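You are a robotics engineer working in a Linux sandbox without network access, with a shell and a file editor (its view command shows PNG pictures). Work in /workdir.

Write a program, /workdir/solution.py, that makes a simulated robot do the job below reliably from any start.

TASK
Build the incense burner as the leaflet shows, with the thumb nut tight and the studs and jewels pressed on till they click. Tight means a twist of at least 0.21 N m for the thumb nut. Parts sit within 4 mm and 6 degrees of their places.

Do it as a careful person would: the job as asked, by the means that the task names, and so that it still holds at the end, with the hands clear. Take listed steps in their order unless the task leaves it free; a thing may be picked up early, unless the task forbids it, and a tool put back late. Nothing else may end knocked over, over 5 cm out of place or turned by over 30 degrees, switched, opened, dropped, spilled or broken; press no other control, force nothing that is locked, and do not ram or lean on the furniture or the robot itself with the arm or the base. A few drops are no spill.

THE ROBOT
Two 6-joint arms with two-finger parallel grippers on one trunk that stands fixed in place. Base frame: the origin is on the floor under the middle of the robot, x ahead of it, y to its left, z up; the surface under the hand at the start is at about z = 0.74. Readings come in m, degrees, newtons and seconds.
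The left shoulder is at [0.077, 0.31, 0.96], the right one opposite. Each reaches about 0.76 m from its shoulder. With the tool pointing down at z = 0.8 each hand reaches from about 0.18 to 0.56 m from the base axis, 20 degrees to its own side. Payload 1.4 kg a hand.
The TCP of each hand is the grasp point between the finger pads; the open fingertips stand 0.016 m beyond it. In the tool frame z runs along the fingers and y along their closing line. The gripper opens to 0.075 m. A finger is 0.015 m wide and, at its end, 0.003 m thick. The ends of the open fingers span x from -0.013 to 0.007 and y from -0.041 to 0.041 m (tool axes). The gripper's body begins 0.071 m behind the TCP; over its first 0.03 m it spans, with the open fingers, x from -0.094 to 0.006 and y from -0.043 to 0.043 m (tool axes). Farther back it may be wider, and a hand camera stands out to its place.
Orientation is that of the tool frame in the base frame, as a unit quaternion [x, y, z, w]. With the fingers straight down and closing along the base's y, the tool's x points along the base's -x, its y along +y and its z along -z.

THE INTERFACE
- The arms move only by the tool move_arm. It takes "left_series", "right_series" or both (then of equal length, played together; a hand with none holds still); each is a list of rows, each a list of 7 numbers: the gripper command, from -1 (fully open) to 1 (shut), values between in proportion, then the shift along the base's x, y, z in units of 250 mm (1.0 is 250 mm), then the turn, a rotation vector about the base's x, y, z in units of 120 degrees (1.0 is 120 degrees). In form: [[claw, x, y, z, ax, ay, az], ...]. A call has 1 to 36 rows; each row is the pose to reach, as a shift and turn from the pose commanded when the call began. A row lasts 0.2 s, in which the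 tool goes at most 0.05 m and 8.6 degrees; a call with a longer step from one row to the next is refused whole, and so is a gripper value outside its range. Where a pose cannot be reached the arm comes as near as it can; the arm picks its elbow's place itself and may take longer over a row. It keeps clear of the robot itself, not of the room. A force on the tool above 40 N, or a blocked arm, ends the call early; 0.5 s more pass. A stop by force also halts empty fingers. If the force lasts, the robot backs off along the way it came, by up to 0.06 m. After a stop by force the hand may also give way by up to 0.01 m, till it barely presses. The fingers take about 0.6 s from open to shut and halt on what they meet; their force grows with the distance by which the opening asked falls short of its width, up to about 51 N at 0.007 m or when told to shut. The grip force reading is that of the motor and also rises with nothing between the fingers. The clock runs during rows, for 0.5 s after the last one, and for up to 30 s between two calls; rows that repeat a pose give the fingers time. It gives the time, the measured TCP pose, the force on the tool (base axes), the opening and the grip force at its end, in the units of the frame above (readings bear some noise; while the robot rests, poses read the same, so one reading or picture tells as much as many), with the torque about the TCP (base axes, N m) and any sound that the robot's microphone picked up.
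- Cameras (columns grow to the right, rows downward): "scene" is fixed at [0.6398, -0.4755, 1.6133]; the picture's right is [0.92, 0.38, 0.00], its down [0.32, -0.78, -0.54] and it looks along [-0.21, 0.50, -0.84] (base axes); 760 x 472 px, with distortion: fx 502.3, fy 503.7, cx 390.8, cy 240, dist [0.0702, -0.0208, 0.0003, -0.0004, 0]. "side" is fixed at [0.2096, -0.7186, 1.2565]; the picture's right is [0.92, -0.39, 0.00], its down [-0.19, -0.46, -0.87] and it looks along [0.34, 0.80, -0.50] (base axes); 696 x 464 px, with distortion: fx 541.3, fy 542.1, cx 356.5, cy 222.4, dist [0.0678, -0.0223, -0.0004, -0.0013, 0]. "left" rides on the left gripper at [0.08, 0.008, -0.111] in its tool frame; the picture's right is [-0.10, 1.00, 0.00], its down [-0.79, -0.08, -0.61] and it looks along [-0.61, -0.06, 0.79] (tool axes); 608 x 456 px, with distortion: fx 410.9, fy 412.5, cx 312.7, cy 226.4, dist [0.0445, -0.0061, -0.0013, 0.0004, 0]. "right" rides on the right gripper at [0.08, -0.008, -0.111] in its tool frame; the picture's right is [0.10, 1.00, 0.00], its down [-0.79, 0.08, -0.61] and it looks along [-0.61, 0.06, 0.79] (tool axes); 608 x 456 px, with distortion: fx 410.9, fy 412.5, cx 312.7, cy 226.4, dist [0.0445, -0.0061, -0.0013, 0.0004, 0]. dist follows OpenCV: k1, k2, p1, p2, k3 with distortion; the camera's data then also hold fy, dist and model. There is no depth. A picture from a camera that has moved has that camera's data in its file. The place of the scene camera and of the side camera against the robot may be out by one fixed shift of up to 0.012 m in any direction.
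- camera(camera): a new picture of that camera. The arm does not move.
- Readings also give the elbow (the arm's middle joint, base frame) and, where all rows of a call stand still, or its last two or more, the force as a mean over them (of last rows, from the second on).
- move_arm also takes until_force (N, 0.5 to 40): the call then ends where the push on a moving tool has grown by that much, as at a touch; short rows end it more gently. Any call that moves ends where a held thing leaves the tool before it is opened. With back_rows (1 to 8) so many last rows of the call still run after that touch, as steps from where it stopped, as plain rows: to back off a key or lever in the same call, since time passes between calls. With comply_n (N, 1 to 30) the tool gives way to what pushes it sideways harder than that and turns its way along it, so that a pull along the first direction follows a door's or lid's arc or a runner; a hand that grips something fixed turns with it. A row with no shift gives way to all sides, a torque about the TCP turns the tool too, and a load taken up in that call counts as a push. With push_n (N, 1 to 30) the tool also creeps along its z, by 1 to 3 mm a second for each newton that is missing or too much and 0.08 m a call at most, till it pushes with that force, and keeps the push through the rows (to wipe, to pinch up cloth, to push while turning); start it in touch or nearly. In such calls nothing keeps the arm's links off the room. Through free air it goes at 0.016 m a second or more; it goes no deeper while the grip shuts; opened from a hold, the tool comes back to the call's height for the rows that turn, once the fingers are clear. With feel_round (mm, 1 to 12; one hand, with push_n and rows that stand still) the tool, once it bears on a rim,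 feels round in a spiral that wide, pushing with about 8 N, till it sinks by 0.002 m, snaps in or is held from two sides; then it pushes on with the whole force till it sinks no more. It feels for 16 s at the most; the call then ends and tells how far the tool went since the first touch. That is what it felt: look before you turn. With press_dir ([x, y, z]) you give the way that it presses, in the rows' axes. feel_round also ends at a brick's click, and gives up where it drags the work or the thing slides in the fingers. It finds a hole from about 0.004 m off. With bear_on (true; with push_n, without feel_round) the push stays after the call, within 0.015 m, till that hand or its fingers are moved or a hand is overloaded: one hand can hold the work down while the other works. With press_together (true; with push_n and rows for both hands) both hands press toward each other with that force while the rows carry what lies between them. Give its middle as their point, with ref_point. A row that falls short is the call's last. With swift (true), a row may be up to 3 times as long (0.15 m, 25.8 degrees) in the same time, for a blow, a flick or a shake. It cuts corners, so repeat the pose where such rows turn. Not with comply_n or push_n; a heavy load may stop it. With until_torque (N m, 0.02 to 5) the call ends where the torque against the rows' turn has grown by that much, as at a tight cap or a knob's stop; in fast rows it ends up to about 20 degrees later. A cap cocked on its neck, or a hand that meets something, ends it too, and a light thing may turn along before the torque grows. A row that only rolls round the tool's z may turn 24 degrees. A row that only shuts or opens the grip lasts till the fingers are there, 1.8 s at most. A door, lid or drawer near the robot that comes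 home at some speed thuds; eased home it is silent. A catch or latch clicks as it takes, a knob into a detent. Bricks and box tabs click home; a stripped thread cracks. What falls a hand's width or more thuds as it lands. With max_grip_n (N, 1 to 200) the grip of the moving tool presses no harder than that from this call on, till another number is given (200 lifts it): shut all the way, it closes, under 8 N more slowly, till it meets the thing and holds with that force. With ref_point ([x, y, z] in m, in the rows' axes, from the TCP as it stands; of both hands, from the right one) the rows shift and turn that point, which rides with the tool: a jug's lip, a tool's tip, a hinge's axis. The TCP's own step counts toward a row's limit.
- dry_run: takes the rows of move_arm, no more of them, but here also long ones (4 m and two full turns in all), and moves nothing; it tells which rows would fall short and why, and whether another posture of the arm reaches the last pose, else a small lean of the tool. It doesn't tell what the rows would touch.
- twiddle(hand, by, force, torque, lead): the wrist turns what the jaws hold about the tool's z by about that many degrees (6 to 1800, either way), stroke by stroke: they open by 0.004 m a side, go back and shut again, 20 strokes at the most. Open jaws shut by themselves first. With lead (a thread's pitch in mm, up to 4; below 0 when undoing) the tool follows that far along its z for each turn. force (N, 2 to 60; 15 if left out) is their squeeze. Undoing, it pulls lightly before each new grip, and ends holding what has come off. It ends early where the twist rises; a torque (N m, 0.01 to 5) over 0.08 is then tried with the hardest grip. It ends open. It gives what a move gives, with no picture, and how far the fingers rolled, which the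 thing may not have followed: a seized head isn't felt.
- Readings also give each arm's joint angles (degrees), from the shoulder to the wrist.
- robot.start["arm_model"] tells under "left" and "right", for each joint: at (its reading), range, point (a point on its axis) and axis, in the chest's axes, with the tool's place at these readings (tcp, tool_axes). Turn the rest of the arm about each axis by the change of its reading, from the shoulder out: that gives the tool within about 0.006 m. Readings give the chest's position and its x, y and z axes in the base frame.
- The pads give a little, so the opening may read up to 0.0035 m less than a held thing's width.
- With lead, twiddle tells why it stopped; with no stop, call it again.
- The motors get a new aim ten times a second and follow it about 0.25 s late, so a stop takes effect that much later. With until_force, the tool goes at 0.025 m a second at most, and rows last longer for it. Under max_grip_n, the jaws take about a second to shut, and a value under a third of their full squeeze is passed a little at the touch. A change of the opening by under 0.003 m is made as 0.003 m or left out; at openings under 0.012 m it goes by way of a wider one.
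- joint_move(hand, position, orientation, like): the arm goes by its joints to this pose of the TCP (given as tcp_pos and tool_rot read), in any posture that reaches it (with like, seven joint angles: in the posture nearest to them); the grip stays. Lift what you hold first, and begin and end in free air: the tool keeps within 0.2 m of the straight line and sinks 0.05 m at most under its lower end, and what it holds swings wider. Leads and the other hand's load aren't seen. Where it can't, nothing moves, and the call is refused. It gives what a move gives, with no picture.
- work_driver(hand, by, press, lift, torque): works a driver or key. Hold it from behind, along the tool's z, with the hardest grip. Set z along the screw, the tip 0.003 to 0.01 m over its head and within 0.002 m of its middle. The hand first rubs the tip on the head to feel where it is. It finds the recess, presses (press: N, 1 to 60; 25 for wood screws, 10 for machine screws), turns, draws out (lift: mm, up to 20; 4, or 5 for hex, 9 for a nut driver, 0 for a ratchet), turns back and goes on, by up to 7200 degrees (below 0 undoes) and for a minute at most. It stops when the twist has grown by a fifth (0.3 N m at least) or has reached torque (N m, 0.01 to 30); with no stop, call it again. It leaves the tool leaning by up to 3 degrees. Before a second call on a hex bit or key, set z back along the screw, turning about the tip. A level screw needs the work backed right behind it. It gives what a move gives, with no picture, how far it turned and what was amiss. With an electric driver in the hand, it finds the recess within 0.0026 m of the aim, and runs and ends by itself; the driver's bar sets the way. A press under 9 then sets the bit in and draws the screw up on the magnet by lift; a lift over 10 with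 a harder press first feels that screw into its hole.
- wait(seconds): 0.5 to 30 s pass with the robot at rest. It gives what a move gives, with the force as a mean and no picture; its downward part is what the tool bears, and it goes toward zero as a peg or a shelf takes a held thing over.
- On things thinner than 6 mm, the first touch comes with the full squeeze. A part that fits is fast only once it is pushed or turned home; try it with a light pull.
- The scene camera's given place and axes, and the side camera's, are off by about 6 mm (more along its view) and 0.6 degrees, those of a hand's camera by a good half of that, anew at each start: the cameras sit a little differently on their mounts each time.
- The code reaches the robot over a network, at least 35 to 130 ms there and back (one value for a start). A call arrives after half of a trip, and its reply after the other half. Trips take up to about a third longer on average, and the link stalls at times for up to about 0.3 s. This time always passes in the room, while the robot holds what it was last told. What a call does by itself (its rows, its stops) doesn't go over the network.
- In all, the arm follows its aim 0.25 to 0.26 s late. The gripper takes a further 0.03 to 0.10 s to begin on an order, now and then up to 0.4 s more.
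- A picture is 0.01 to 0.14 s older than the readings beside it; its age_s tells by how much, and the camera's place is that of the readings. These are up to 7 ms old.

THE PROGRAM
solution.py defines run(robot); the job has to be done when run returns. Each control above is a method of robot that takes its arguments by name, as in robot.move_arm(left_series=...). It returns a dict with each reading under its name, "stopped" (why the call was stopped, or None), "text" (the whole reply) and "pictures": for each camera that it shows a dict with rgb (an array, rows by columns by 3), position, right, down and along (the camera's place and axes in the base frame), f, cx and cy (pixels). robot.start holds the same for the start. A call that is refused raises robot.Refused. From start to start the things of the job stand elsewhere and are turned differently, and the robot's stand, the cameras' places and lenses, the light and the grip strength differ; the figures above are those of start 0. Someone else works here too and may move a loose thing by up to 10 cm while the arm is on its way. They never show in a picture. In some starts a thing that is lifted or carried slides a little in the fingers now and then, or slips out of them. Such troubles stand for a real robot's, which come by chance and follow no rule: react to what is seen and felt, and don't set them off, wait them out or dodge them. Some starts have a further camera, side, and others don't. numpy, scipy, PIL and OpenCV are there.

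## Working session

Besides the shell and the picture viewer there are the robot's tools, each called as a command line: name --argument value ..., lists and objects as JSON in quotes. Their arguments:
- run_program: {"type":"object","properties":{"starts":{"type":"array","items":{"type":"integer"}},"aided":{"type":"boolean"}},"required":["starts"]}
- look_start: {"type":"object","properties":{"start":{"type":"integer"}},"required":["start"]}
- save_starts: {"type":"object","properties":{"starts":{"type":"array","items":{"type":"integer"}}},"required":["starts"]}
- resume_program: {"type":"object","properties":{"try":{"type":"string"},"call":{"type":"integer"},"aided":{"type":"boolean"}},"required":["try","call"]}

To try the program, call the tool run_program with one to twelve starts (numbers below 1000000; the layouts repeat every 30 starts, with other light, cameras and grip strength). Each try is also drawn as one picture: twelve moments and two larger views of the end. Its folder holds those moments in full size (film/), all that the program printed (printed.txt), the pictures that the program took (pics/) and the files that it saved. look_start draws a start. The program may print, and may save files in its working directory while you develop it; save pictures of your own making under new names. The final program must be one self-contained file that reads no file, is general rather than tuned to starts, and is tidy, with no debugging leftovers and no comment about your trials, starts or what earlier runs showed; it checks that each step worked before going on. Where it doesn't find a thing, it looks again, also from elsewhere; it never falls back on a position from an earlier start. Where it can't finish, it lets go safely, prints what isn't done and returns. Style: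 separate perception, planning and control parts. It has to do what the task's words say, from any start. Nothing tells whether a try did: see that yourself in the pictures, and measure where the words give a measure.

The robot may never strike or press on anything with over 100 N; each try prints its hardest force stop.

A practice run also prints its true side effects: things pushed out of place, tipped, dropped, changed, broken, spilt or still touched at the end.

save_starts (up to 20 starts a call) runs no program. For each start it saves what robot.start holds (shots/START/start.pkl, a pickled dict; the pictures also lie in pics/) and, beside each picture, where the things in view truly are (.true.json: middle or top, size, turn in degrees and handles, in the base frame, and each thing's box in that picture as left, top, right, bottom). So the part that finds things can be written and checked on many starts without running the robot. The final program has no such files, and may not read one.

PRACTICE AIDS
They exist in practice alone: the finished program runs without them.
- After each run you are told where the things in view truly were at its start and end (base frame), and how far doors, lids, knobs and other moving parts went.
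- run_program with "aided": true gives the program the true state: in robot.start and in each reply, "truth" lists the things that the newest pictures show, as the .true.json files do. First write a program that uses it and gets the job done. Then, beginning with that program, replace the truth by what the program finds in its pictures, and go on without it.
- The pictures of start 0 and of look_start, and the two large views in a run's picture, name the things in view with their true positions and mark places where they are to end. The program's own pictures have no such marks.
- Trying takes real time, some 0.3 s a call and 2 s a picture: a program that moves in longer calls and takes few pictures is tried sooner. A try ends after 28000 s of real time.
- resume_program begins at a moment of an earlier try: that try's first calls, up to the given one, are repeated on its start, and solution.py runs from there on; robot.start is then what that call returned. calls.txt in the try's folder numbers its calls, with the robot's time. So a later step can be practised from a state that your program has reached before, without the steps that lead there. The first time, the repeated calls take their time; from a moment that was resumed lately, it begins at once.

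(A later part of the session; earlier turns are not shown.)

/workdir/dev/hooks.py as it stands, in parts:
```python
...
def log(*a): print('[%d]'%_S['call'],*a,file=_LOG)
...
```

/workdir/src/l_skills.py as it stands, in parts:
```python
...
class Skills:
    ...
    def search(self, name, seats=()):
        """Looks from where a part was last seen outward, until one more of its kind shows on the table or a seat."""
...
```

run_program --starts '[248,278,308,338,258,272,274,245]'

```text
start 248: the program ran to its end; ended at 870 s after 485 calls; force stops 2, the hardest at 40 N; side effects: none; picture: runs/057_start248/film.png
truly, at the start (base frame, m): burner foot middle [0.481, 0.083, 0.822], turned -5.0 degrees; brass band middle [0.348, 0.294, 0.745], turned 11.0 degrees; turned bead middle [0.219, 0.284, 0.756], turned -17.0 degrees; brass band middle [0.432, 0.377, 0.745], turned 82.0 degrees; flared neck middle [0.608, 0.402, 0.752], turned -74.0 degrees; square capital middle [0.449, 0.244, 0.753], turned -67.0 degrees; thick washer middle [0.352, 0.192, 0.743], turned -64.0 degrees; burner body middle [0.421, -0.163, 0.79], turned 2.0 degrees; brass liner middle [0.6, -0.293, 0.758], turned -112.0 degrees; iron grate middle [0.229, -0.252, 0.75], turned 27.0 degrees; pierced lid middle [0.436, -0.272, 0.766], turned -50.0 degrees; thumb nut middle [0.607, 0.32, 0.747], turned -87.0 degrees; brass corner stud middle [0.213, 0.023, 0.749], turned 106.0 degrees; red jewel middle [0.223, 0.398, 0.746], turned 16.0 degrees; brass corner stud middle [0.352, -0.163, 0.747], turned -19.0 degrees; red jewel middle [0.256, 0.08, 0.746], turned -177.0 degrees
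truly, at the end (base frame, m): burner foot middle [0.371, 0.1, 0.822], turned -1.0 degrees; brass band middle [0.348, 0.294, 0.745], turned 11.0 degrees; turned bead middle [0.219, 0.284, 0.756], turned -17.0 degrees; brass band middle [0.432, 0.377, 0.745], turned 82.0 degrees; flared neck middle [0.608, 0.402, 0.752], turned -74.0 degrees; square capital middle [0.449, 0.244, 0.753], turned -67.0 degrees; thick washer middle [0.375, 0.455, 0.743], turned -18.0 degrees; burner body middle [0.424, -0.162, 0.79], turned 1.0 degrees; brass liner middle [0.6, -0.293, 0.758], turned -112.0 degrees; iron grate middle [0.229, -0.252, 0.75], turned 27.0 degrees; pierced lid middle [0.436, -0.272, 0.766], turned -50.0 degrees; thumb nut middle [0.607, 0.32, 0.747], turned -87.0 degrees; brass corner stud middle [0.428, 0.041, 0.761], turned 32.0 degrees; red jewel middle [0.223, 0.398, 0.746], turned 16.0 degrees; brass corner stud middle [0.312, 0.043, 0.762], turned -111.0 degrees; red jewel middle [0.256, 0.08, 0.746], turned -177.0 degrees
studs only: done []

start 278: the program ran to its end; ended at 702 s after 388 calls; force stops 0; side effects: none; picture: runs/057_start278/film.png
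truly, at the start (base frame, m): burner foot middle [0.481, 0.083, 0.822], turned -5.0 degrees; brass band middle [0.348, 0.294, 0.745], turned 11.0 degrees; turned bead middle [0.219, 0.284, 0.756], turned -17.0 degrees; brass band middle [0.432, 0.377, 0.745], turned 82.0 degrees; flared neck middle [0.608, 0.402, 0.752], turned -74.0 degrees; square capital middle [0.449, 0.244, 0.753], turned -67.0 degrees; thick washer middle [0.352, 0.192, 0.743], turned -64.0 degrees; burner body middle [0.421, -0.163, 0.79], turned 2.0 degrees; brass liner middle [0.6, -0.293, 0.758], turned -112.0 degrees; iron grate middle [0.229, -0.252, 0.75], turned 27.0 degrees; pierced lid middle [0.436, -0.272, 0.766], turned -50.0 degrees; thumb nut middle [0.607, 0.32, 0.747], turned -87.0 degrees; brass corner stud middle [0.213, 0.023, 0.749], turned 106.0 degrees; red jewel middle [0.223, 0.398, 0.746], turned 16.0 degrees; brass corner stud middle [0.352, -0.163, 0.747], turned -19.0 degrees; red jewel middle [0.256, 0.08, 0.746], turned -177.0 degrees
truly, at the end (base frame, m): burner foot middle [0.382, 0.1, 0.822], turned 1.0 degrees; brass band middle [0.348, 0.294, 0.745], turned 11.0 degrees; turned bead middle [0.219, 0.284, 0.756], turned -17.0 degrees; brass band middle [0.432, 0.377, 0.745], turned 82.0 degrees; flared neck middle [0.608, 0.402, 0.752], turned -74.0 degrees; square capital middle [0.449, 0.244, 0.753], turned -67.0 degrees; thick washer middle [0.382, 0.456, 0.743], turned -19.0 degrees; burner body middle [0.423, -0.163, 0.79], turned 2.0 degrees; brass liner middle [0.6, -0.293, 0.758], turned -112.0 degrees; iron grate middle [0.229, -0.252, 0.75], turned 27.0 degrees; pierced lid middle [0.436, -0.272, 0.766], turned -50.0 degrees; thumb nut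 middle [0.607, 0.32, 0.747], turned -87.0 degrees; brass corner stud middle [0.441, 0.043, 0.762], turned 116.0 degrees; red jewel middle [0.223, 0.398, 0.746], turned 16.0 degrees; brass corner stud middle [0.324, 0.041, 0.761], turned -179.0 degrees; red jewel middle [0.256, 0.08, 0.746], turned -177.0 degrees
studs only: done []

start 308: the program ran to its end; ended at 819 s after 443 calls; force stops 1, the hardest at 41 N; side effects: none; picture: runs/057_start308/film.png
truly, at the start (base frame, m): burner foot middle [0.481, 0.083, 0.822], turned -5.0 degrees; brass band middle [0.348, 0.294, 0.745], turned 11.0 degrees; turned bead middle [0.219, 0.284, 0.756], turned -17.0 degrees; brass band middle [0.432, 0.377, 0.745], turned 82.0 degrees; flared neck middle [0.608, 0.402, 0.752], turned -74.0 degrees; square capital middle [0.449, 0.244, 0.753], turned -67.0 degrees; thick washer middle [0.352, 0.192, 0.743], turned -64.0 degrees; burner body middle [0.421, -0.163, 0.79], turned 2.0 degrees; brass liner middle [0.6, -0.293, 0.758], turned -112.0 degrees; iron grate middle [0.229, -0.252, 0.75], turned 27.0 degrees; pierced lid middle [0.436, -0.272, 0.766], turned -50.0 degrees; thumb nut middle [0.607, 0.32, 0.747], turned -87.0 degrees; brass corner stud middle [0.213, 0.023, 0.749], turned 106.0 degrees; red jewel middle [0.223, 0.398, 0.746], turned 16.0 degrees; brass corner stud middle [0.352, -0.163, 0.747], turned -19.0 degrees; red jewel middle [0.256, 0.08, 0.746], turned -177.0 degrees
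truly, at the end (base frame, m): burner foot middle [0.376, 0.1, 0.822], turned 1.0 degrees; brass band middle [0.348, 0.294, 0.745], turned 11.0 degrees; turned bead middle [0.219, 0.284, 0.756], turned -17.0 degrees; brass band middle [0.432, 0.377, 0.745], turned 82.0 degrees; flared neck middle [0.608, 0.402, 0.752], turned -74.0 degrees; square capital middle [0.449, 0.244, 0.753], turned -67.0 degrees; thick washer middle [0.38, 0.458, 0.743], turned -18.0 degrees; burner body middle [0.434, -0.158, 0.79], turned 2.0 degrees; brass liner middle [0.6, -0.293, 0.758], turned -112.0 degrees; iron grate middle [0.229, -0.252, 0.75], turned 27.0 degrees; pierced lid middle [0.436, -0.272, 0.766], turned -50.0 degrees; thumb nut middle [0.607, 0.32, 0.747], turned -87.0 degrees; brass corner stud middle [0.317, 0.158, 0.762], turned 58.0 degrees; red jewel middle [0.223, 0.398, 0.746], turned 16.0 degrees; brass corner stud middle [0.318, 0.041, 0.762], turned 75.0 degrees; red jewel middle [0.256, 0.08, 0.746], turned -177.0 degrees
studs only: done []

start 338: the program ran to its end; ended at 1094 s after 564 calls; force stops 0; side effects: none; picture: runs/057_start338/film.png
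truly, at the start (base frame, m): burner foot middle [0.481, 0.083, 0.822], turned -5.0 degrees; brass band middle [0.348, 0.294, 0.745], turned 11.0 degrees; brass band middle [0.432, 0.377, 0.745], turned 82.0 degrees; flared neck middle [0.608, 0.402, 0.752], turned -74.0 degrees; square capital middle [0.449, 0.244, 0.753], turned -67.0 degrees; thick washer middle [0.352, 0.192, 0.743], turned -64.0 degrees; burner body middle [0.421, -0.163, 0.79], turned 2.0 degrees; brass liner middle [0.6, -0.293, 0.758], turned -112.0 degrees; iron grate middle [0.229, -0.252, 0.75], turned 27.0 degrees; pierced lid middle [0.436, -0.272, 0.766], turned -50.0 degrees; thumb nut middle [0.607, 0.32, 0.747], turned -87.0 degrees; brass corner stud middle [0.213, 0.023, 0.749], turned 106.0 degrees; brass corner stud middle [0.352, -0.163, 0.747], turned -19.0 degrees; red jewel middle [0.256, 0.08, 0.746], turned -177.0 degrees; brass corner stud middle [0.317, -0.255, 0.749], turned -39.0 degrees; red jewel middle [0.245, 0.221, 0.746], turned 122.0 degrees
truly, at the end (base frame, m): burner foot middle [0.375, 0.099, 0.822], turned 0.0 degrees; brass band middle [0.348, 0.294, 0.745], turned 11.0 degrees; brass band middle [0.432, 0.377, 0.745], turned 82.0 degrees; flared neck middle [0.608, 0.402, 0.752], turned -74.0 degrees; square capital middle [0.449, 0.244, 0.753], turned -67.0 degrees; thick washer middle [0.38, 0.453, 0.743], turned -19.0 degrees; burner body middle [0.425, -0.161, 0.79], turned 5.0 degrees; brass liner middle [0.6, -0.293, 0.758], turned -112.0 degrees; iron grate middle [0.229, -0.252, 0.75], turned 27.0 degrees; pierced lid middle [0.436, -0.272, 0.766], turned -50.0 degrees; thumb nut middle [0.607, 0.32, 0.747], turned -87.0 degrees; brass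 corner stud middle [0.317, 0.041, 0.761], turned 109.0 degrees; brass corner stud middle [0.433, 0.04, 0.761], turned 13.0 degrees; red jewel middle [0.256, 0.08, 0.746], turned -177.0 degrees; brass corner stud middle [0.434, 0.156, 0.761], turned -117.0 degrees; red jewel middle [0.245, 0.221, 0.746], turned 122.0 degrees
studs only: done []

start 258: the program ran to its end; ended at 562 s after 377 calls; force stops 0; side effects: none; picture: runs/057_start258/film.png
truly, at the start (base frame, m): burner foot middle [0.491, 0.079, 0.822], turned -96.0 degrees; brass band middle [0.351, 0.212, 0.745], turned -45.0 degrees; turned bead middle [0.353, -0.008, 0.756], turned -122.0 degrees; brass band middle [0.565, -0.077, 0.745], turned 12.0 degrees; flared neck middle [0.464, 0.289, 0.752], turned 25.0 degrees; square capital middle [0.635, 0.132, 0.753], turned -87.0 degrees; thick washer middle [0.495, 0.191, 0.743], turned -19.0 degrees; burner body middle [0.563, -0.273, 0.79], turned -96.0 degrees; brass liner middle [0.654, -0.415, 0.758], turned -158.0 degrees; iron grate middle [0.435, -0.071, 0.75], turned -40.0 degrees; pierced lid middle [0.354, -0.123, 0.766], turned 178.0 degrees; thumb nut middle [0.557, 0.221, 0.747], turned 145.0 degrees; brass corner stud middle [0.682, -0.258, 0.749], turned -21.0 degrees; red jewel middle [0.609, 0.228, 0.746], turned 125.0 degrees; brass corner stud middle [0.561, -0.426, 0.749], turned 72.0 degrees; red jewel middle [0.382, -0.297, 0.746], turned -115.0 degrees
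truly, at the end (base frame, m): burner foot middle [0.385, -0.063, 0.822], turned -180.0 degrees; brass band middle [0.351, 0.212, 0.745], turned -45.0 degrees; turned bead middle [0.376, 0.088, 0.756], turned -123.0 degrees; brass band middle [0.565, -0.077, 0.745], turned 12.0 degrees; flared neck middle [0.464, 0.289, 0.752], turned 25.0 degrees; square capital middle [0.635, 0.132, 0.753], turned -87.0 degrees; thick washer middle [0.495, 0.191, 0.743], turned -19.0 degrees; burner body middle [0.435, -0.463, 0.79], turned -120.0 degrees; brass liner middle [0.654, -0.415, 0.758], turned -158.0 degrees; iron grate middle [0.36, 0.316, 0.75], turned 36.0 degrees; pierced lid middle [0.521, 0.415, 0.766], turned -120.0 degrees; thumb nut middle [0.557, 0.221, 0.747], turned 145.0 degrees; brass corner stud middle [0.443, -0.121, 0.761], turned -107.0 degrees; red jewel middle [0.609, 0.228, 0.746], turned 125.0 degrees; brass corner stud middle [0.327, -0.121, 0.762], turned 153.0 degrees; red jewel middle [0.382, -0.297, 0.746], turned -115.0 degrees
studs only: done []

start 272: the program ran to its end; ended at 617 s after 391 calls; force stops 0; side effects: none; picture: runs/057_start272/film.png
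truly, at the start (base frame, m): burner foot middle [0.5, 0.018, 0.822], turned -90.0 degrees; brass band middle [0.605, 0.133, 0.745], turned -54.0 degrees; turned bead middle [0.35, 0.11, 0.756], turned -71.0 degrees; brass band middle [0.444, 0.391, 0.745], turned 86.0 degrees; flared neck middle [0.35, 0.327, 0.752], turned -64.0 degrees; square capital middle [0.493, 0.287, 0.753], turned -83.0 degrees; thick washer middle [0.638, 0.25, 0.743], turned 92.0 degrees; burner body middle [0.611, -0.176, 0.79], turned -39.0 degrees; brass liner middle [0.607, -0.315, 0.758], turned 53.0 degrees; iron grate middle [0.39, -0.31, 0.75], turned -130.0 degrees; pierced lid middle [0.502, -0.142, 0.766], turned -91.0 degrees; thumb nut middle [0.608, 0.196, 0.747], turned 118.0 degrees; brass corner stud middle [0.366, 0.005, 0.749], turned 163.0 degrees; red jewel middle [0.491, 0.137, 0.746], turned -175.0 degrees; brass corner stud middle [0.461, -0.228, 0.749], turned -105.0 degrees; red jewel middle [0.35, 0.188, 0.746], turned -32.0 degrees
truly, at the end (base frame, m): burner foot middle [0.373, 0.037, 0.822], turned -180.0 degrees; brass band middle [0.605, 0.133, 0.745], turned -54.0 degrees; turned bead middle [0.352, 0.437, 0.756], turned 7.0 degrees; brass band middle [0.444, 0.391, 0.745], turned 86.0 degrees; flared neck middle [0.35, 0.327, 0.752], turned -64.0 degrees; square capital middle [0.493, 0.287, 0.753], turned -83.0 degrees; thick washer middle [0.638, 0.25, 0.743], turned 92.0 degrees; burner body middle [0.611, -0.176, 0.79], turned -39.0 degrees; brass liner middle [0.607, -0.315, 0.758], turned 53.0 degrees; iron grate middle [0.39, -0.31, 0.75], turned -130.0 degrees; pierced lid middle [0.502, -0.142, 0.766], turned -91.0 degrees; thumb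 nut middle [0.608, 0.196, 0.747], turned 118.0 degrees; brass corner stud middle [0.431, 0.095, 0.761], turned -79.0 degrees; red jewel middle [0.491, 0.137, 0.746], turned -175.0 degrees; brass corner stud middle [0.315, 0.095, 0.761], turned 5.0 degrees; red jewel middle [0.35, 0.188, 0.746], turned -32.0 degrees
studs only: done []

start 274: the program ran to its end; ended at 515 s after 309 calls; force stops 0; side effects: none; picture: runs/057_start274/film.png
truly, at the start (base frame, m): burner foot middle [0.488, 0.106, 0.822], turned -115.0 degrees; brass band middle [0.711, 0.344, 0.745], turned -162.0 degrees; turned bead middle [0.708, 0.417, 0.756], turned -89.0 degrees; brass band middle [0.48, 0.432, 0.745], turned -15.0 degrees; flared neck middle [0.62, 0.395, 0.752], turned -165.0 degrees; square capital middle [0.534, 0.271, 0.753], turned -83.0 degrees; thick washer middle [0.582, 0.489, 0.743], turned -40.0 degrees; burner body middle [0.645, -0.028, 0.79], turned -90.0 degrees; brass liner middle [0.65, -0.188, 0.758], turned -4.0 degrees; iron grate middle [0.537, -0.305, 0.75], turned -11.0 degrees; pierced lid middle [0.455, -0.241, 0.766], turned -84.0 degrees; thumb nut middle [0.423, 0.277, 0.747], turned 14.0 degrees; brass corner stud middle [0.523, -0.095, 0.749], turned -127.0 degrees; red jewel middle [0.351, 0.329, 0.746], turned 101.0 degrees; brass corner stud middle [0.348, 0.043, 0.749], turned -176.0 degrees; red jewel middle [0.648, 0.132, 0.746], turned 78.0 degrees
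truly, at the end (base frame, m): burner foot middle [0.382, 0.09, 0.822], turned -89.0 degrees; brass band middle [0.711, 0.344, 0.745], turned -162.0 degrees; turned bead middle [0.708, 0.417, 0.756], turned -89.0 degrees; brass band middle [0.48, 0.432, 0.745], turned -15.0 degrees; flared neck middle [0.62, 0.395, 0.752], turned -165.0 degrees; square capital middle [0.534, 0.271, 0.753], turned -83.0 degrees; thick washer middle [0.582, 0.489, 0.743], turned -40.0 degrees; burner body middle [0.645, -0.028, 0.79], turned -90.0 degrees; brass liner middle [0.65, -0.188, 0.758], turned -4.0 degrees; iron grate middle [0.537, -0.305, 0.75], turned -11.0 degrees; pierced lid middle [0.455, -0.241, 0.766], turned -84.0 degrees; thumb nut middle [0.423, 0.277, 0.747], turned 14.0 degrees; brass corner stud middle [0.323, 0.147, 0.761], turned 93.0 degrees; red jewel middle [0.351, 0.329, 0.746], turned 101.0 degrees; brass corner stud middle [0.44, 0.033, 0.761], turned -41.0 degrees; red jewel middle [0.648, 0.132, 0.746], turned 78.0 degrees
studs only: done []

start 245: the program ran to its end; ended at 565 s after 354 calls; force stops 0; side effects: none; picture: runs/057_start245/film.png
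truly, at the start (base frame, m): burner foot middle [0.5, 0.118, 0.822], turned -90.0 degrees; brass band middle [0.659, 0.391, 0.745], turned 154.0 degrees; turned bead middle [0.312, 0.304, 0.756], turned 53.0 degrees; brass band middle [0.613, 0.075, 0.745], turned -153.0 degrees; flared neck middle [0.501, 0.487, 0.752], turned 89.0 degrees; square capital middle [0.585, 0.272, 0.753], turned -178.0 degrees; thick washer middle [0.593, 0.355, 0.743], turned 9.0 degrees; burner body middle [0.532, -0.063, 0.79], turned 103.0 degrees; brass liner middle [0.601, -0.252, 0.758], turned -30.0 degrees; iron grate middle [0.439, -0.216, 0.75], turned 107.0 degrees; pierced lid middle [0.321, -0.116, 0.766], turned 76.0 degrees; thumb nut middle [0.359, 0.18, 0.747], turned 43.0 degrees; brass corner stud middle [0.621, 0.151, 0.749], turned -109.0 degrees; red jewel middle [0.343, 0.383, 0.746], turned 44.0 degrees; brass corner stud middle [0.359, 0.113, 0.749], turned 125.0 degrees; red jewel middle [0.483, 0.377, 0.746], turned -125.0 degrees
truly, at the end (base frame, m): burner foot middle [0.376, 0.087, 0.822], turned -89.0 degrees; brass band middle [0.659, 0.391, 0.745], turned 154.0 degrees; turned bead middle [0.312, 0.304, 0.756], turned 53.0 degrees; brass band middle [0.613, 0.075, 0.745], turned -153.0 degrees; flared neck middle [0.501, 0.487, 0.752], turned 89.0 degrees; square capital middle [0.585, 0.272, 0.753], turned -178.0 degrees; thick washer middle [0.593, 0.355, 0.743], turned 9.0 degrees; burner body middle [0.34, -0.339, 0.79], turned 60.0 degrees; brass liner middle [0.601, -0.252, 0.758], turned -30.0 degrees; iron grate middle [0.439, -0.216, 0.75], turned 107.0 degrees; pierced lid middle [0.321, -0.116, 0.766], turned 76.0 degrees; thumb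 nut middle [0.404, 0.291, 0.747], turned -91.0 degrees; brass corner stud middle [0.318, 0.144, 0.761], turned -34.0 degrees; red jewel middle [0.343, 0.383, 0.746], turned 44.0 degrees; brass corner stud middle [0.435, 0.03, 0.761], turned -63.0 degrees; red jewel middle [0.483, 0.377, 0.746], turned -125.0 degrees
studs only: done []
```

```bash
cd /workdir; for s in 248 278 308 338; do echo == $s; grep "##" runs/057_start$s/log.txt | grep -v "survey\|fit stud\|pass cost" | cut -c1-100 | tail -n +5; done; cat /tmp/mockall15.txt | cut -c1-150
```

```text
== 248
[78] ## move stud right cost 3.7 tilt -15 [ 321. -253.  749.] to [320.  43. 760.]
[133] ## DONE stud [-0.2  0.3  0.3 -0.1  0.   0. ] clicked cpu 51
[133] ## move stud left cost 5.8 tilt 15 [ 354. -161.  749.] to [437.  42. 760.]
[140] ## SETBACK the stud is not where it was
[141] ## move stud right cost 8.0 tilt 25 [ 252. -143.  749.] to [323. 158. 759.]
[216] ## DONE stud [ 0.3  0.3  0.1  0.   0.1 -0. ] clicked cpu 72
[216] ## move stud right cost 12.2 tilt 0 [217.  27. 749.] to [260.  39. 746.]
[237] ## lay stud right [260.  36. 760.] lie 90
[249] ## move stud left cost 10.5 tilt 60 [261.  42. 746.] to [434.  44. 760.]
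[311] ## DONE stud [ 0.3 -0.1  0.3 -0.1 -0.2 -0. ] clicked cpu 116
[311] ## search stud
[313] ## move stud right cost 16.5 tilt 0 [ 356. -160.  746.] to [ 359. -341.  746.]
[331] ## SETBACK the right arm was stopped (stopped in row 1 (right hand): the force on the tool pas
[334] ## move stud right cost 16.9 tilt 0 [ 356. -160.  746.] to [280. -21. 746.]
[351] ## SETBACK the right arm was stopped (stopped in row 1 (right hand): the force on the tool pas
[354] ## move stud right cost 17.8 tilt 0 [ 356. -160.  746.] to [280. -21. 746.]
[374] ## lay stud right [280. -17. 758.] lie 90
[389] ## move stud left cost 12.6 tilt 70 [276. -20. 746.] to [318.  46. 759.]
[483] ## DONE stud [0.3 0.1 0.4 0.3 0.2 0. ] clicked cpu 237
[483] ## ALL DONE
== 278
[79] ## move stud right cost 4.2 tilt -15 [ 317. -254.  749.] to [322.  42. 760.]
[131] ## DONE stud [-0.1  0.3  0.6 -0.1  0.1  0. ] clicked cpu 57
[131] ## move stud left cost 4.5 tilt 15 [ 350. -162.  749.] to [323.  42. 760.]
[138] ## SETBACK the stud is not where it was
[139] ## move stud right cost 6.5 tilt 25 [ 247. -145.  749.] to [324.  42. 759.]
[194] ## DONE stud [ 0.1  0.3  0.9 -0.  -0.2 -0. ] clicked cpu 79
[194] ## move stud left cost 12.1 tilt 0 [211.  25. 749.] to [280.   1. 746.]
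[208] ## lay stud left [280.   5. 757.] lie 90
[220] ## move stud right cost 11.2 tilt 70 [280.  -3. 746.] to [323.  43. 759.]
[280] ## DONE stud [-0.   0.4  0.6 -0.1  0.1 -0. ] clicked cpu 123
[280] ## search stud
[285] ## move stud right cost 5.7 tilt 15 [ 351. -163.  749.] to [324.  43. 759.]
[289] ## SETBACK the stud is not where it was
[289] ## move stud right cost 16.3 tilt 0 [ 351. -162.  746.] to [280.  -1. 746.]
[307] ## lay stud right [280.   6. 760.] lie 90
[320] ## move stud left cost 12.1 tilt 70 [281.   2. 746.] to [323.  42. 759.]
[387] ## DONE stud [0.3 0.2 0.3 0.3 0.1 0. ] clicked cpu 175
[387] ## ALL DONE
== 308
[81] ## move stud right cost 3.7 tilt -15 [ 320. -254.  749.] to [437.  43. 760.]
[138] ## DONE stud [-0.1  0.3  0.5 -0.2 -0.  -0. ] clicked cpu 58
[138] ## move stud left cost 5.7 tilt 15 [ 353. -162.  749.] to [437.  42. 760.]
[142] ## SETBACK the stud is not where it was
[142] ## move stud right cost 6.0 tilt -10 [ 251. -145.  749.] to [322. 158. 759.]
[204] ## DONE stud [-0.1 -0.1  1.  -0.1  0.2 -0. ] clicked cpu 79
[204] ## move stud left cost 12.5 tilt 0 [215.  25. 749.] to [359. 381. 746.]
[219] ## lay stud left [356. 384. 757.] lie 90
[233] ## move stud left cost 10.2 tilt 55 [365. 379. 746.] to [321.  44. 759.]
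[302] ## DONE stud [-0.   0.6  0.7  0.   0.3  0. ] clicked cpu 136
[302] ## move stud right cost 14.7 tilt 55 [ 355. -167.  746.] to [320.  44. 759.]
[307] ## SETBACK the stud lies another way round
[307] ## move stud right cost 16.1 tilt 0 [ 355. -161.  746.] to [280. -19. 746.]
[324] ## SETBACK the right arm was stopped (stopped in row 1 (right hand): the force on the tool pas
[327] ## move stud right cost 16.1 tilt 0 [ 355. -162.  746.] to [280. -79. 746.]
[334] ## SETBACK the stud cannot be taken as planned
[334] ## search stud
[337] ## move stud right cost 17.8 tilt 0 [ 374. -160.  746.] to [280. -19. 746.]
[357] ## lay stud right [280. -24. 761.] lie 90
[368] ## move stud right cost 13.3 tilt 75 [279. -21. 746.] to [320.  42. 759.]
[442] ## DONE stud [ 0.2 -0.   0.8 -0.3  0.1  0. ] clicked cpu 268
[442] ## ALL DONE
== 338
[78] ## move stud right cost 3.8 tilt -15 [ 324. -251.  749.] to [320. 160. 760.]
[132] ## DONE stud [-0.2  0.3  0.5 -0.1 -0.  -0. ] clicked cpu 55
[132] ## move stud left cost 6.2 tilt 15 [ 357. -159.  749.] to [437.  44. 760.]
[136] ## SETBACK the stud is not where it was
[136] ## move stud left cost 7.3 tilt 30 [ 255. -144.  749.] to [321. 160. 760.]
[149] ## SETBACK the left arm was stopped (stopped in row 9 (left hand): the held thing left the too
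[149] ## move stud left cost 14.6 tilt 0 [218.  26. 749.] to [320. 519. 746.]
[163] ## lay stud left [320. 516. 758.] lie 90
[177] ## move stud left cost 11.4 tilt 55 [322. 523. 746.] to [438.  45. 760.]
[190] ## SETBACK the left arm was stopped (stopped in row 5 (left hand): the held thing left the too
[192] ## move stud right cost 15.0 tilt 55 [ 358. -165.  746.] to [438.  45. 760.]
[197] ## SETBACK the stud lies another way round
[197] ## move stud right cost 21.3 tilt 0 [ 358. -159.  746.] to [280. -19. 746.]
[218] ## lay stud right [280. -26. 761.] lie 90
[229] ## move stud right cost 14.3 tilt 70 [279. -21. 746.] to [322.  45. 759.]
[290] ## DONE stud [-0.1 -0.2  0.5 -0.1  0.1 -0. ] clicked cpu 189
[290] ## search stud
[292] ## move stud left cost 11.2 tilt 0 [332. 514. 746.] to [280. -19. 746.]
[312] ## lay stud left [280. -26. 758.] lie 90
[324] ## move stud right cost 11.4 tilt 65 [279. -18. 746.] to [322.  45. 759.]
[387] ## DONE stud [ 0.2 -0.2  0.4 -0.  -0.  -0. ] clicked cpu 228
[387] ## search stud
[434] ## move stud right cost 11.4 tilt 0 [212. -84. 746.] to [260.  39. 746.]
[437] ## SETBACK the stud is not where it was
[437] ## search stud
[445] ## move stud right cost 14.4 tilt 0 [212. -82. 749.] to [260.  39. 746.]
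[463] ## lay stud right [260.  33. 758.] lie 90
[475] ## move stud left cost 11.7 tilt 60 [259.  39. 746.] to [419. -60. 750.]
[494] ## lay stud left [416. -52. 768.] lie 145
[506] ## move stud right cost 5.7 tilt 5 [422. -61. 749.] to [322. 161. 759.]
[563] ## DONE stud [ 0.1  0.3  0.8  0.  -0.1 -0. ] clicked cpu 369
[563] ## ALL DONE
036_start210 ok calls 530 cpu 36 moves 23 {}
036_start211 ok calls 563 cpu 48 moves 26 {}
040_start212 ok calls 546 cpu 40 moves 25 {}
040_start213 ok calls 549 cpu 53 moves 25 {}
040_start214 ok calls 546 cpu 37 moves 25 {}
040_start215 ok calls 561 cpu 51 moves 26 {}
040_start216 ok calls 556 cpu 53 moves 25 {}
040_start217 ok calls 535 cpu 35 moves 23 {}
040_start219 ok calls 537 cpu 41 moves 24 {}
040_start220 ok calls 547 cpu 35 moves 25 {}
040_start218 ok calls 561 cpu 133 moves 25 {}
040_start221 ok calls 583 cpu 62 moves 28 {}
043_start222 ok calls 530 cpu 37 moves 23 {}
043_start223 ok calls 525 cpu 35 moves 23 {}
043_start224 ok calls 503 cpu 33 moves 22 {}
043_start225 ok calls 572 cpu 41 moves 27 {}
043_start226 ok calls 512 cpu 34 moves 22 {}
043_start228 ok calls 559 cpu 47 moves 25 {}
043_start227 ok calls 619 cpu 55 moves 29 {}
043_start230 ok calls 563 cpu 34 moves 26 {}
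043_start229 ok calls 548 cpu 42 moves 25 {}
043_start232 ok calls 585 cpu 40 moves 28 {}
043_start231 ok calls 588 cpu 68 moves 27 {}
036_start203 ok calls 551 cpu 44 moves 25 {}
036_start204 ok calls 545 cpu 35 moves 25 {}
036_start205 ok calls 561 cpu 53 moves 26 {}
036_start206 ok calls 560 cpu 52 moves 26 {}
036_start207 ok calls 534 cpu 35 moves 24 {}
036_start208 ok calls 536 cpu 34 moves 24 {}
036_start209 ok calls 554 cpu 41 moves 25 {}
```

```bash
cd /workdir; sed -n '/^\[321\]/,/^\[366\]/p' runs/057_start248/log.txt | grep -v "fit " | cut -c1-130; sed -n '/^\[315\]/,/^\[327\]/p' runs/057_start308/log.txt | grep -v "fit " | cut -c1-130
```

```text
[321]       nudge r [-6.   0.3 24.6] -> [-0.5  0.8 -0.3 -0.3 -0.1 -0. ] F [-0.9, 0.4, 1.0]
[323]       nudge r [-3.   0.9  9.2] -> [-1.3  0.1  1.3  0.1  0.2 -0.1] F [-1.2, -0.1, 3.4]
[324]       nudge r [-1.3  0.1  1.3] -> [-1.1 -0.3  1.1  0.4  0.2 -0.1] F [-4.0, -2.0, 6.8]
[325]       nudge r [-1.1 -0.3  1.1] -> [-1.  -0.2  1.   0.2  0.4 -0.1] F [-3.2, -1.4, 7.9]
[326]       nudge r [-1.  -0.2  1. ] -> [-1.2  0.4  1.1  0.3  0.2  0.2] F [-0.8, -1.4, 9.8]
[327]       nudge r [-1.2  0.4  1.1] -> [-1.1 -0.1  0.9  0.4  0.1  0.2] F [-3.5, -2.6, 11.9]
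[328]       nudge r [-1.1 -0.1  0.9] -> [-1.3  0.3  0.9  0.4  0.1  0.2] F [-3.8, -2.5, 11.1]
[329]       nudge r [-1.3  0.3  0.9] -> [-1.2  0.5  0.8  0.1  0.3  0.3] F [-4.1, -3.4, 13.3]
[330]       nudge r [-1.2  0.5  0.8] -> [-1.3  0.4  0.4  0.1  0.3  0.3] F [-5.6, -3.4, 13.8]
[331]    TEXT move_arm stopped in row 1 (right hand): the force on the tool passed its limit at 40 N (the readings are from after 
[331] ## SETBACK the right arm was stopped (stopped in row 1 (right hand): the force on the tool passed its limit at 40 N (the rea
[333]      gap r 27.8 -> 28.2 0.0
[334] ## move stud right cost 16.9 tilt 0 [ 356. -160.  746.] to [280. -21. 746.]
[338]      gap r 27.8 -> 27.8 0.1
[342]       nudge r [-7.8  1.  23.8] -> [ 1.1 -0.8  0.2 -0.  -0.5 -0.1] F [-2.8, -0.3, 1.6]
[344]       nudge r [-1.7 -0.1 10. ] -> [-2.2  0.4  2.1  0.   0.2  0.1] F [-3.0, -1.7, 6.0]
[345]       nudge r [-2.2  0.4  2.1] -> [-2.   0.5  2.   0.4  0.7  0.3] F [-3.6, -1.9, 7.4]
[346]       nudge r [-2.   0.5  2. ] -> [-2.1  0.6  1.8  0.5  0.3  0.1] F [-3.6, -3.8, 10.8]
[347]       nudge r [-2.1  0.6  1.8] -> [-2.   0.5  1.7  0.6  0.4  0.1] F [-6.1, -3.4, 12.7]
[348]       nudge r [-2.   0.5  1.7] -> [-1.8  0.3  1.5  0.5  0.5  0.2] F [-7.0, -6.6, 15.1]
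[349]       nudge r [-1.8  0.3  1.5] -> [-1.8  0.4  1.4  0.3  0.4  0.2] F [-8.3, -6.1, 18.8]
[350]       nudge r [-1.8  0.4  1.4] -> [-1.7  0.3  1.4  0.5  0.5  0.2] F [-9.8, -7.5, 19.7]
[351]    TEXT move_arm stopped in row 1 (right hand): the force on the tool passed its limit at 40 N (the readings are from after 
[351] ## SETBACK the right arm was stopped (stopped in row 1 (right hand): the force on the tool passed its limit at 40 N (the rea
[353]      gap r 27.8 -> 28.2 0.0
[354] ## move stud right cost 17.8 tilt 0 [ 356. -160.  746.] to [280. -21. 746.]
[358]      gap r 27.8 -> 27.8 0.1
[362]       nudge r [-5.9  0.2 24.1] -> [ 0.1 -0.6  0.6 -0.4  0.1 -0.1] F [-0.9, 0.2, -1.8]
[364]       nudge r [-2.2 -0.9 10.3] -> [-0.7 -0.4  2.9 -0.1  0.3 -0. ] F [-4.2, -1.9, 6.4]
[365]       nudge r [-0.7 -0.4  2.9] -> [-0.8 -0.3  2.8  0.   0.2 -0.1] F [-3.7, -2.6, 9.8]
[366]       nudge r [-0.8 -0.3  2.8] -> [-1.   0.1  2.6  0.4  0.2 -0. ] F [-4.7, -4.0, 13.3]
[315]       nudge r [-6.   0.1 24.4] -> [ 1.1 -1.7 -0.7 -0.1 -0.2 -0.1] F [-0.5, 0.1, 0.3]
[317]       nudge r [-1.6 -1.5  9.2] -> [-1.2 -0.6  3.  -0.1  0.1 -0. ] F [-2.7, -2.4, 8.8]
[318]       nudge r [-1.2 -0.6  3. ] -> [-1.4 -0.2  3.  -0.1  0.1 -0.2] F [-4.3, -1.7, 9.0]
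[319]       nudge r [-1.4 -0.2  3. ] -> [-0.9 -1.   2.8  0.1  0.3 -0.3] F [-6.5, -2.8, 12.8]
[320]       nudge r [-0.9 -1.   2.8] -> [-1.2 -0.2  2.7 -0.1  0.2 -0.2] F [-6.0, -3.0, 16.5]
[321]       nudge r [-1.2 -0.2  2.7] -> [-1.1 -0.1  2.6 -0.1  0.2 -0.2] F [-6.8, -3.8, 18.5]
[322]       nudge r [-1.1 -0.1  2.6] -> [-0.7 -0.6  2.4  0.   0.3 -0.2] F [-8.1, -3.7, 22.5]
[323]       nudge r [-0.7 -0.6  2.4] -> [-0.6 -0.6  2.2 -0.1  0.3 -0.3] F [-10.6, -3.1, 28.5]
[324]    TEXT move_arm stopped in row 1 (right hand): the force on the tool passed its limit at 41 N (the readings are from after 
[324] ## SETBACK the right arm was stopped (stopped in row 1 (right hand): the force on the tool passed its limit at 41 N (the rea
[326]      gap r 27.8 -> 27.4 0.0
[327] ## move stud right cost 16.1 tilt 0 [ 355. -162.  746.] to [280. -79. 746.]
```

```bash
cd /workdir; cat src/k_arms.py
```

```text
# =============================================================================
# Control: the arms
# =============================================================================


class Setback(Exception):
    """Something did not go as planned; the step can be tried again."""


class Missing(Setback):
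    """A search of the whole table has not turned up a part."""


def eased(count):
    u = np.arange(1, count + 1) / count
    return 0.3 * u + 0.7 * u * u * (3 - 2 * u)


class Arms:
    """Turns true poses into rows for the robot, and books its readings and pictures in the world."""

    ROW_SHIFT, ROW_TURN, ROWS = 0.045, math.radians(8), 18
    SLACK_GRIP, FULL_GRIP = 5, 200

    def __init__(self, robot, world):
        self.robot, self.world = robot, world
        self.read = {}
        self._book(robot.start)
        self.aim, self.commanded = dict(self.read), dict(self.read)
        self.push = {side: np.zeros(3) for side in SIDES}
        self.gap_asked = {side: hand.gap for side, hand in world.hands.items()}

    def _listen(self, reply):
        for line in re.findall(r'heard.*', reply.get('text', '')):
            for sound in re.findall(r'snap|click|pop', line):
                self.world.hear(sound)
        return reply

    def _book(self, reply):
        self.reply = self._listen(reply)
        for side in SIDES:
            self.read[side] = pose_from_reading(reply[f'{side}_tcp_pos'], reply[f'{side}_tool_rot'])
            joints = solve_joints(side, self.read[side], -20)
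            if joints is None:
                joints = joints_from_reading(side, reply[f'{side}_joint angles'])
            self.world.read_arm(side, joints, reply[f'{side}_finger_gap'])

    def _row_share(self, a, b):
        step = twist_between(a, b)
        return max(norm(step[:3]) / self.ROW_SHIFT, norm(step[3:]) / self.ROW_TURN)

    def _spaced(self, pose_at, least=1):
        """Poses along a path given over 0..1, near enough to each other for rows."""
        count = least
        while True:
            poses = [pose_at(u) for u in eased(count)]
            share = max(map(self._row_share, [pose_at(0.0)] + poses, poses))
            if share <= 1:
                return poses
            count = math.ceil(count * share)

    def _toward(self, side, aim, least=1):
        start = self.aim[side]
        twist = twist_between(start, aim)
        return self._spaced(lambda u: twisted(start, u * twist), least)

    def _stages(self, side, aims, pushes):
        """Yields a command for each row, with the aim and the push that it serves."""
        last = self.commanded[side]
        for aim, push in zip(aims, pushes):
            joints = solve_joints(side, aim, -20) if push.any() else None
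            command = aim if joints is None else tool_pose(side, leaning(side, joints, push))
            for share in np.linspace(0, 1, 2 + int(self._row_share(last, command) - 0.01))[1:]:
                yield twisted(last, share * twist_between(last, command)), aim, push
            last = command

    def send(self, side, aims, pushes=None, **options):
        claw = float(np.clip(1 - 2 * self.gap_asked[side] / FULL_GAP, -1, 1))
        stages = list(self._stages(side, aims, pushes or [self.push[side]] * len(aims)))
        for first in range(0, len(stages), self.ROWS):
            chunk = stages[first:first + self.ROWS]
            commands = [self.commanded[side]] + [stage[0] for stage in chunk]
            rows = [[claw] + (twist_between(commands[0], pose) / spread(250, 120)).tolist() for pose in commands[1:]]
            try:
                self._book(self.robot.move_arm(**{f'{side}_series': rows}, **options))
            except self.robot.Refused as refusal:
                raise Setback(f'a move was refused ({refusal})') from refusal
            self.commanded[side], self.aim[side], self.push[side] = chunk[-1]
            if self.reply['stopped']:
                self._start_afresh(side)
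                raise Setback(f'the {side} arm was stopped ({self.reply["stopped"]})')
            for row, short in re.findall(r'row (\d+):.*?short by ([\d.]+) m', self.reply['text'])[-1:]:
                before, missed = commands[int(row) - 1:int(row) + 1]
                back = twist_between(missed, before)
                self.commanded[side] = twisted(missed, back * min(1.0, float(short) / (norm(back[:3]) + 1e-6)))
                _, self.aim[side], self.push[side] = chunk[int(row) - 1]
                raise Setback(f'the {side} arm falls short of its aim')

    def _start_afresh(self, side):
        self.aim[side] = self.commanded[side] = self.read[side]
        self.push[side] = np.zeros(3)

    def _is_held_back(self, side, slack=0.0):
        """Whether the hand is that far off its command and the motors strain accordingly, other than under a load."""
        jacobian = arm_jacobian(side, self.world.hands[side].joints)
        wrench = np.concatenate([self.reply[f'{side}_force'], self.reply[f'{side}_wrist_torque']])
        strain = jacobian[:3] @ (jacobian.T @ wrench / JOINT_STIFFNESS)
        lag = (self.read[side] - self.commanded[side])[:3, 3]
        return norm(lag) > slack and strain @ lag > 0.4 * lag @ lag and strain[2] > -0.6 * norm(strain)

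    def _give_way_if_blocked(self, side, slack):
        if self._is_held_back(side, slack):
            self.relax(side)
            raise Setback(f'the {side} arm is blocked')

    def glide(self, side, aim, rows=1):
        aims = self._toward(side, aim, rows)
        self.send(side, aims + aims[-1:])

    def bear(self, side, force, aim=None):
        """Eases the push of the pads on what they touch up or down to a force."""
        twist = twist_between(self.aim[side], self.aim[side] if aim is None else aim)
        shares = (0.2, 0.4, 0.6, 0.8, 1, 1, 1)
        self.send(side, [twisted(self.aim[side], u * twist) for u in shares],
                  [self.push[side] * (1 - u) + force * u for u in shares])

    def follow(self, side, route):
        """Goes through free air, by way of the postures of a route, making up for the sag under a load."""
        if self._row_share(self.commanded[side], self.read[side]) > 0.25 and not self._is_held_back(side):
            self._start_afresh(side)
        start, aims = self.world.hands[side].joints, []
        for a, b in zip([start] + route, route):
            aims += self._spaced(lambda u: tool_pose(side, a + (b - a) * u), 2)
        self.send(side, aims + aims[-1:], max_grip_n=self.FULL_GRIP)
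        self._give_way_if_blocked(side, 18 * MM)
        if self._row_share(self.commanded[side], self.read[side]) > 1.2:
            self._start_afresh(side)
            raise Setback(f'the {side} arm has not arrived')

    def relax(self, side):
        """Takes the strain off whatever the hand touches."""
        self.glide(side, self.read[side], 2)

    def slacken(self, side):
        """Eases the squeeze till the next route, so that a rounded part does not spring away as it is let go."""
        self.relax(side)
        self.send(side, [self.aim[side]] * 3, max_grip_n=self.SLACK_GRIP)

    def joints_for(self, side, pose):
        joints = self.world.hands[side].joints_for(pose, -2)
        if joints is None:
            raise Setback(f'a pose is out of the {side} arm\'s reach')
        return joints

    def aim_for(self, side, pose, gain=1.0):
        """The present aim, moved by what the tool is off a pose."""
        return twisted(self.aim[side], gain * twist_between(self.read[side], tool_pose(side, self.joints_for(side, pose))))

    def nudge(self, side, pose, gain=1.0):
        aim = self.aim_for(side, pose, gain)
        self.glide(side, aim, 1 + int(norm(aim[:3, 3] - self.aim[side][:3, 3]) / 0.012))
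        self._give_way_if_blocked(side, 60 * MM)

    def settle(self, side, pose, axis, sideways, lengthways, tries=8):
        """Nudges until the tool rests near enough to a pose, across and along an axis, or is blocked."""
        needed = self.aim_for(side, pose)
        for attempt in range(tries):
            error = twist_between(self.world.hands[side].pose, pose)
            along = error[:3] @ axis
            if abs(along) < lengthways and norm(error[:3] - along * axis) < sideways and norm(error[3:]) < 0.02:
                break
            if attempt and norm(self.aim[side][:3, 3] - needed[:3, 3]) > 12 * MM:
                break
            self.nudge(side, pose, 0.75 if attempt else 1.0)

    def turn(self, side, axis, angle, **options):
        """Turns the tool about the z axis of a pose, as far as the arm allows, with the push that it has."""
        hand, postures = self.world.hands[side], []
        for each in np.linspace(0, angle, 2 + int(abs(angle) / 7)):
            joints = hand.joints_for(axis @ turn_z(each) @ inverse(axis) @ hand.pose, 3)
            if joints is None and postures:
                break
            postures.append(hand.joints if joints is None else joints)
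        lead = twist_between(tool_pose(side, postures[0]), self.aim[side])
        self.send(side, [twisted(tool_pose(side, joints), lead) for joints in postures[1:] + postures[-1:]], **options)

    def set_gap(self, side, gap, **options):
        self.gap_asked[side] = gap
        self.send(side, [self.aim[side]] * 2, **options)

    def picture(self, name, data=None):
        picture = Picture(name, data or self._listen(self.robot.camera(camera=name))['pictures'][name])
        if name in SIDES:
            known = self.world.cameras.get(name)
            mount = known.local if known else inverse(self.read[name]) @ picture.nominal
            picture.mask_fingers(mount, self.world.hands[name].gap)
        return picture
```

```bash
cd /workdir; cat > dev/t64.py <<'E'
import glob,re,numpy as np,collections
n=0;out=[]
for f in sorted(glob.glob('runs/05[147]*/log.txt')):
    seq=[];what=None
    for l in open(f):
        if '## move' in l: what=l.split()[3];seq=[];picking=True
        elif '##' in l: picking=False
        m=re.search(r'nudge \w \[(.*?)\] -> \[(.*?)\] F \[(.*?)\]',l)
        if m: seq.append((np.fromstring(m[2],sep=' '),np.fromstring(m[3],sep=',')))
        elif ' fit ' in l: seq=[]
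        if what and picking and (re.search(r'gap \w 0.0 ->',l) or 'passed its limit' in l) and seq:
            n+=1;k=[i for i,(e,F) in enumerate(seq) if F[2]>10]
            if k: out.append((f[5:17],what,len(seq),k[0],seq[k[0]][0][:3],seq[k[0]][1][2],seq[-1][0][:3],seq[-1][1][2],l.split(']')[1].strip()[:22]))
            picking=False
print(n,len(out))
for o in out: print(*o)
E
python dev/t64.py 2>/dev/null | cut -c1-150 | head -60
```

```text
613 10
054_start274 stud 5 1 [-2.8 -0.4  3.6] 11.3 [-2.2 -0.3  2.6] 24.1 TEXT move_arm stopped 
057_start248 stud 8 4 [-1.1 -0.1  0.9] 11.9 [-1.3  0.4  0.4] 13.8 TEXT move_arm stopped 
057_start248 stud 7 2 [-2.1  0.6  1.8] 10.8 [-1.7  0.3  1.4] 19.7 TEXT move_arm stopped 
057_start248 stud 7 2 [-1.   0.1  2.6] 13.3 [-1.  -0.1  1.9] 28.4 gap r 0.0 -> 12.5 57.9
057_start308 stud 5 3 [ 0.4 -0.2  4.3] 14.1 [ 0.5 -0.1  4. ] 14.9 gap l 0.0 -> 3.4 58.2
057_start308 stud 7 2 [-0.9 -1.   2.8] 12.8 [-0.6 -0.6  2.2] 28.5 TEXT move_arm stopped 
057_start308 stud 7 2 [-0.9 -0.9  2.3] 10.2 [-1.3 -0.7  2.1] 16.8 gap r 0.0 -> 12.2 58.2
057_start338 stud 4 2 [-1.8  0.8  4.7] 12.6 [-1.8  0.9  4.5] 13.2 gap l 0.0 -> 3.4 58.8
057_start338 stud 8 3 [-0.3 -1.   2.2] 11.5 [-0.5 -0.7  1.8] 20.0 gap r 0.0 -> 12.2 58.1
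057_start338 stud 8 6 [0.2 0.  1.3] 10.4 [ 0.8 -0.5  1. ] 8.8 gap l 0.0 -> 12.2 58.0
```

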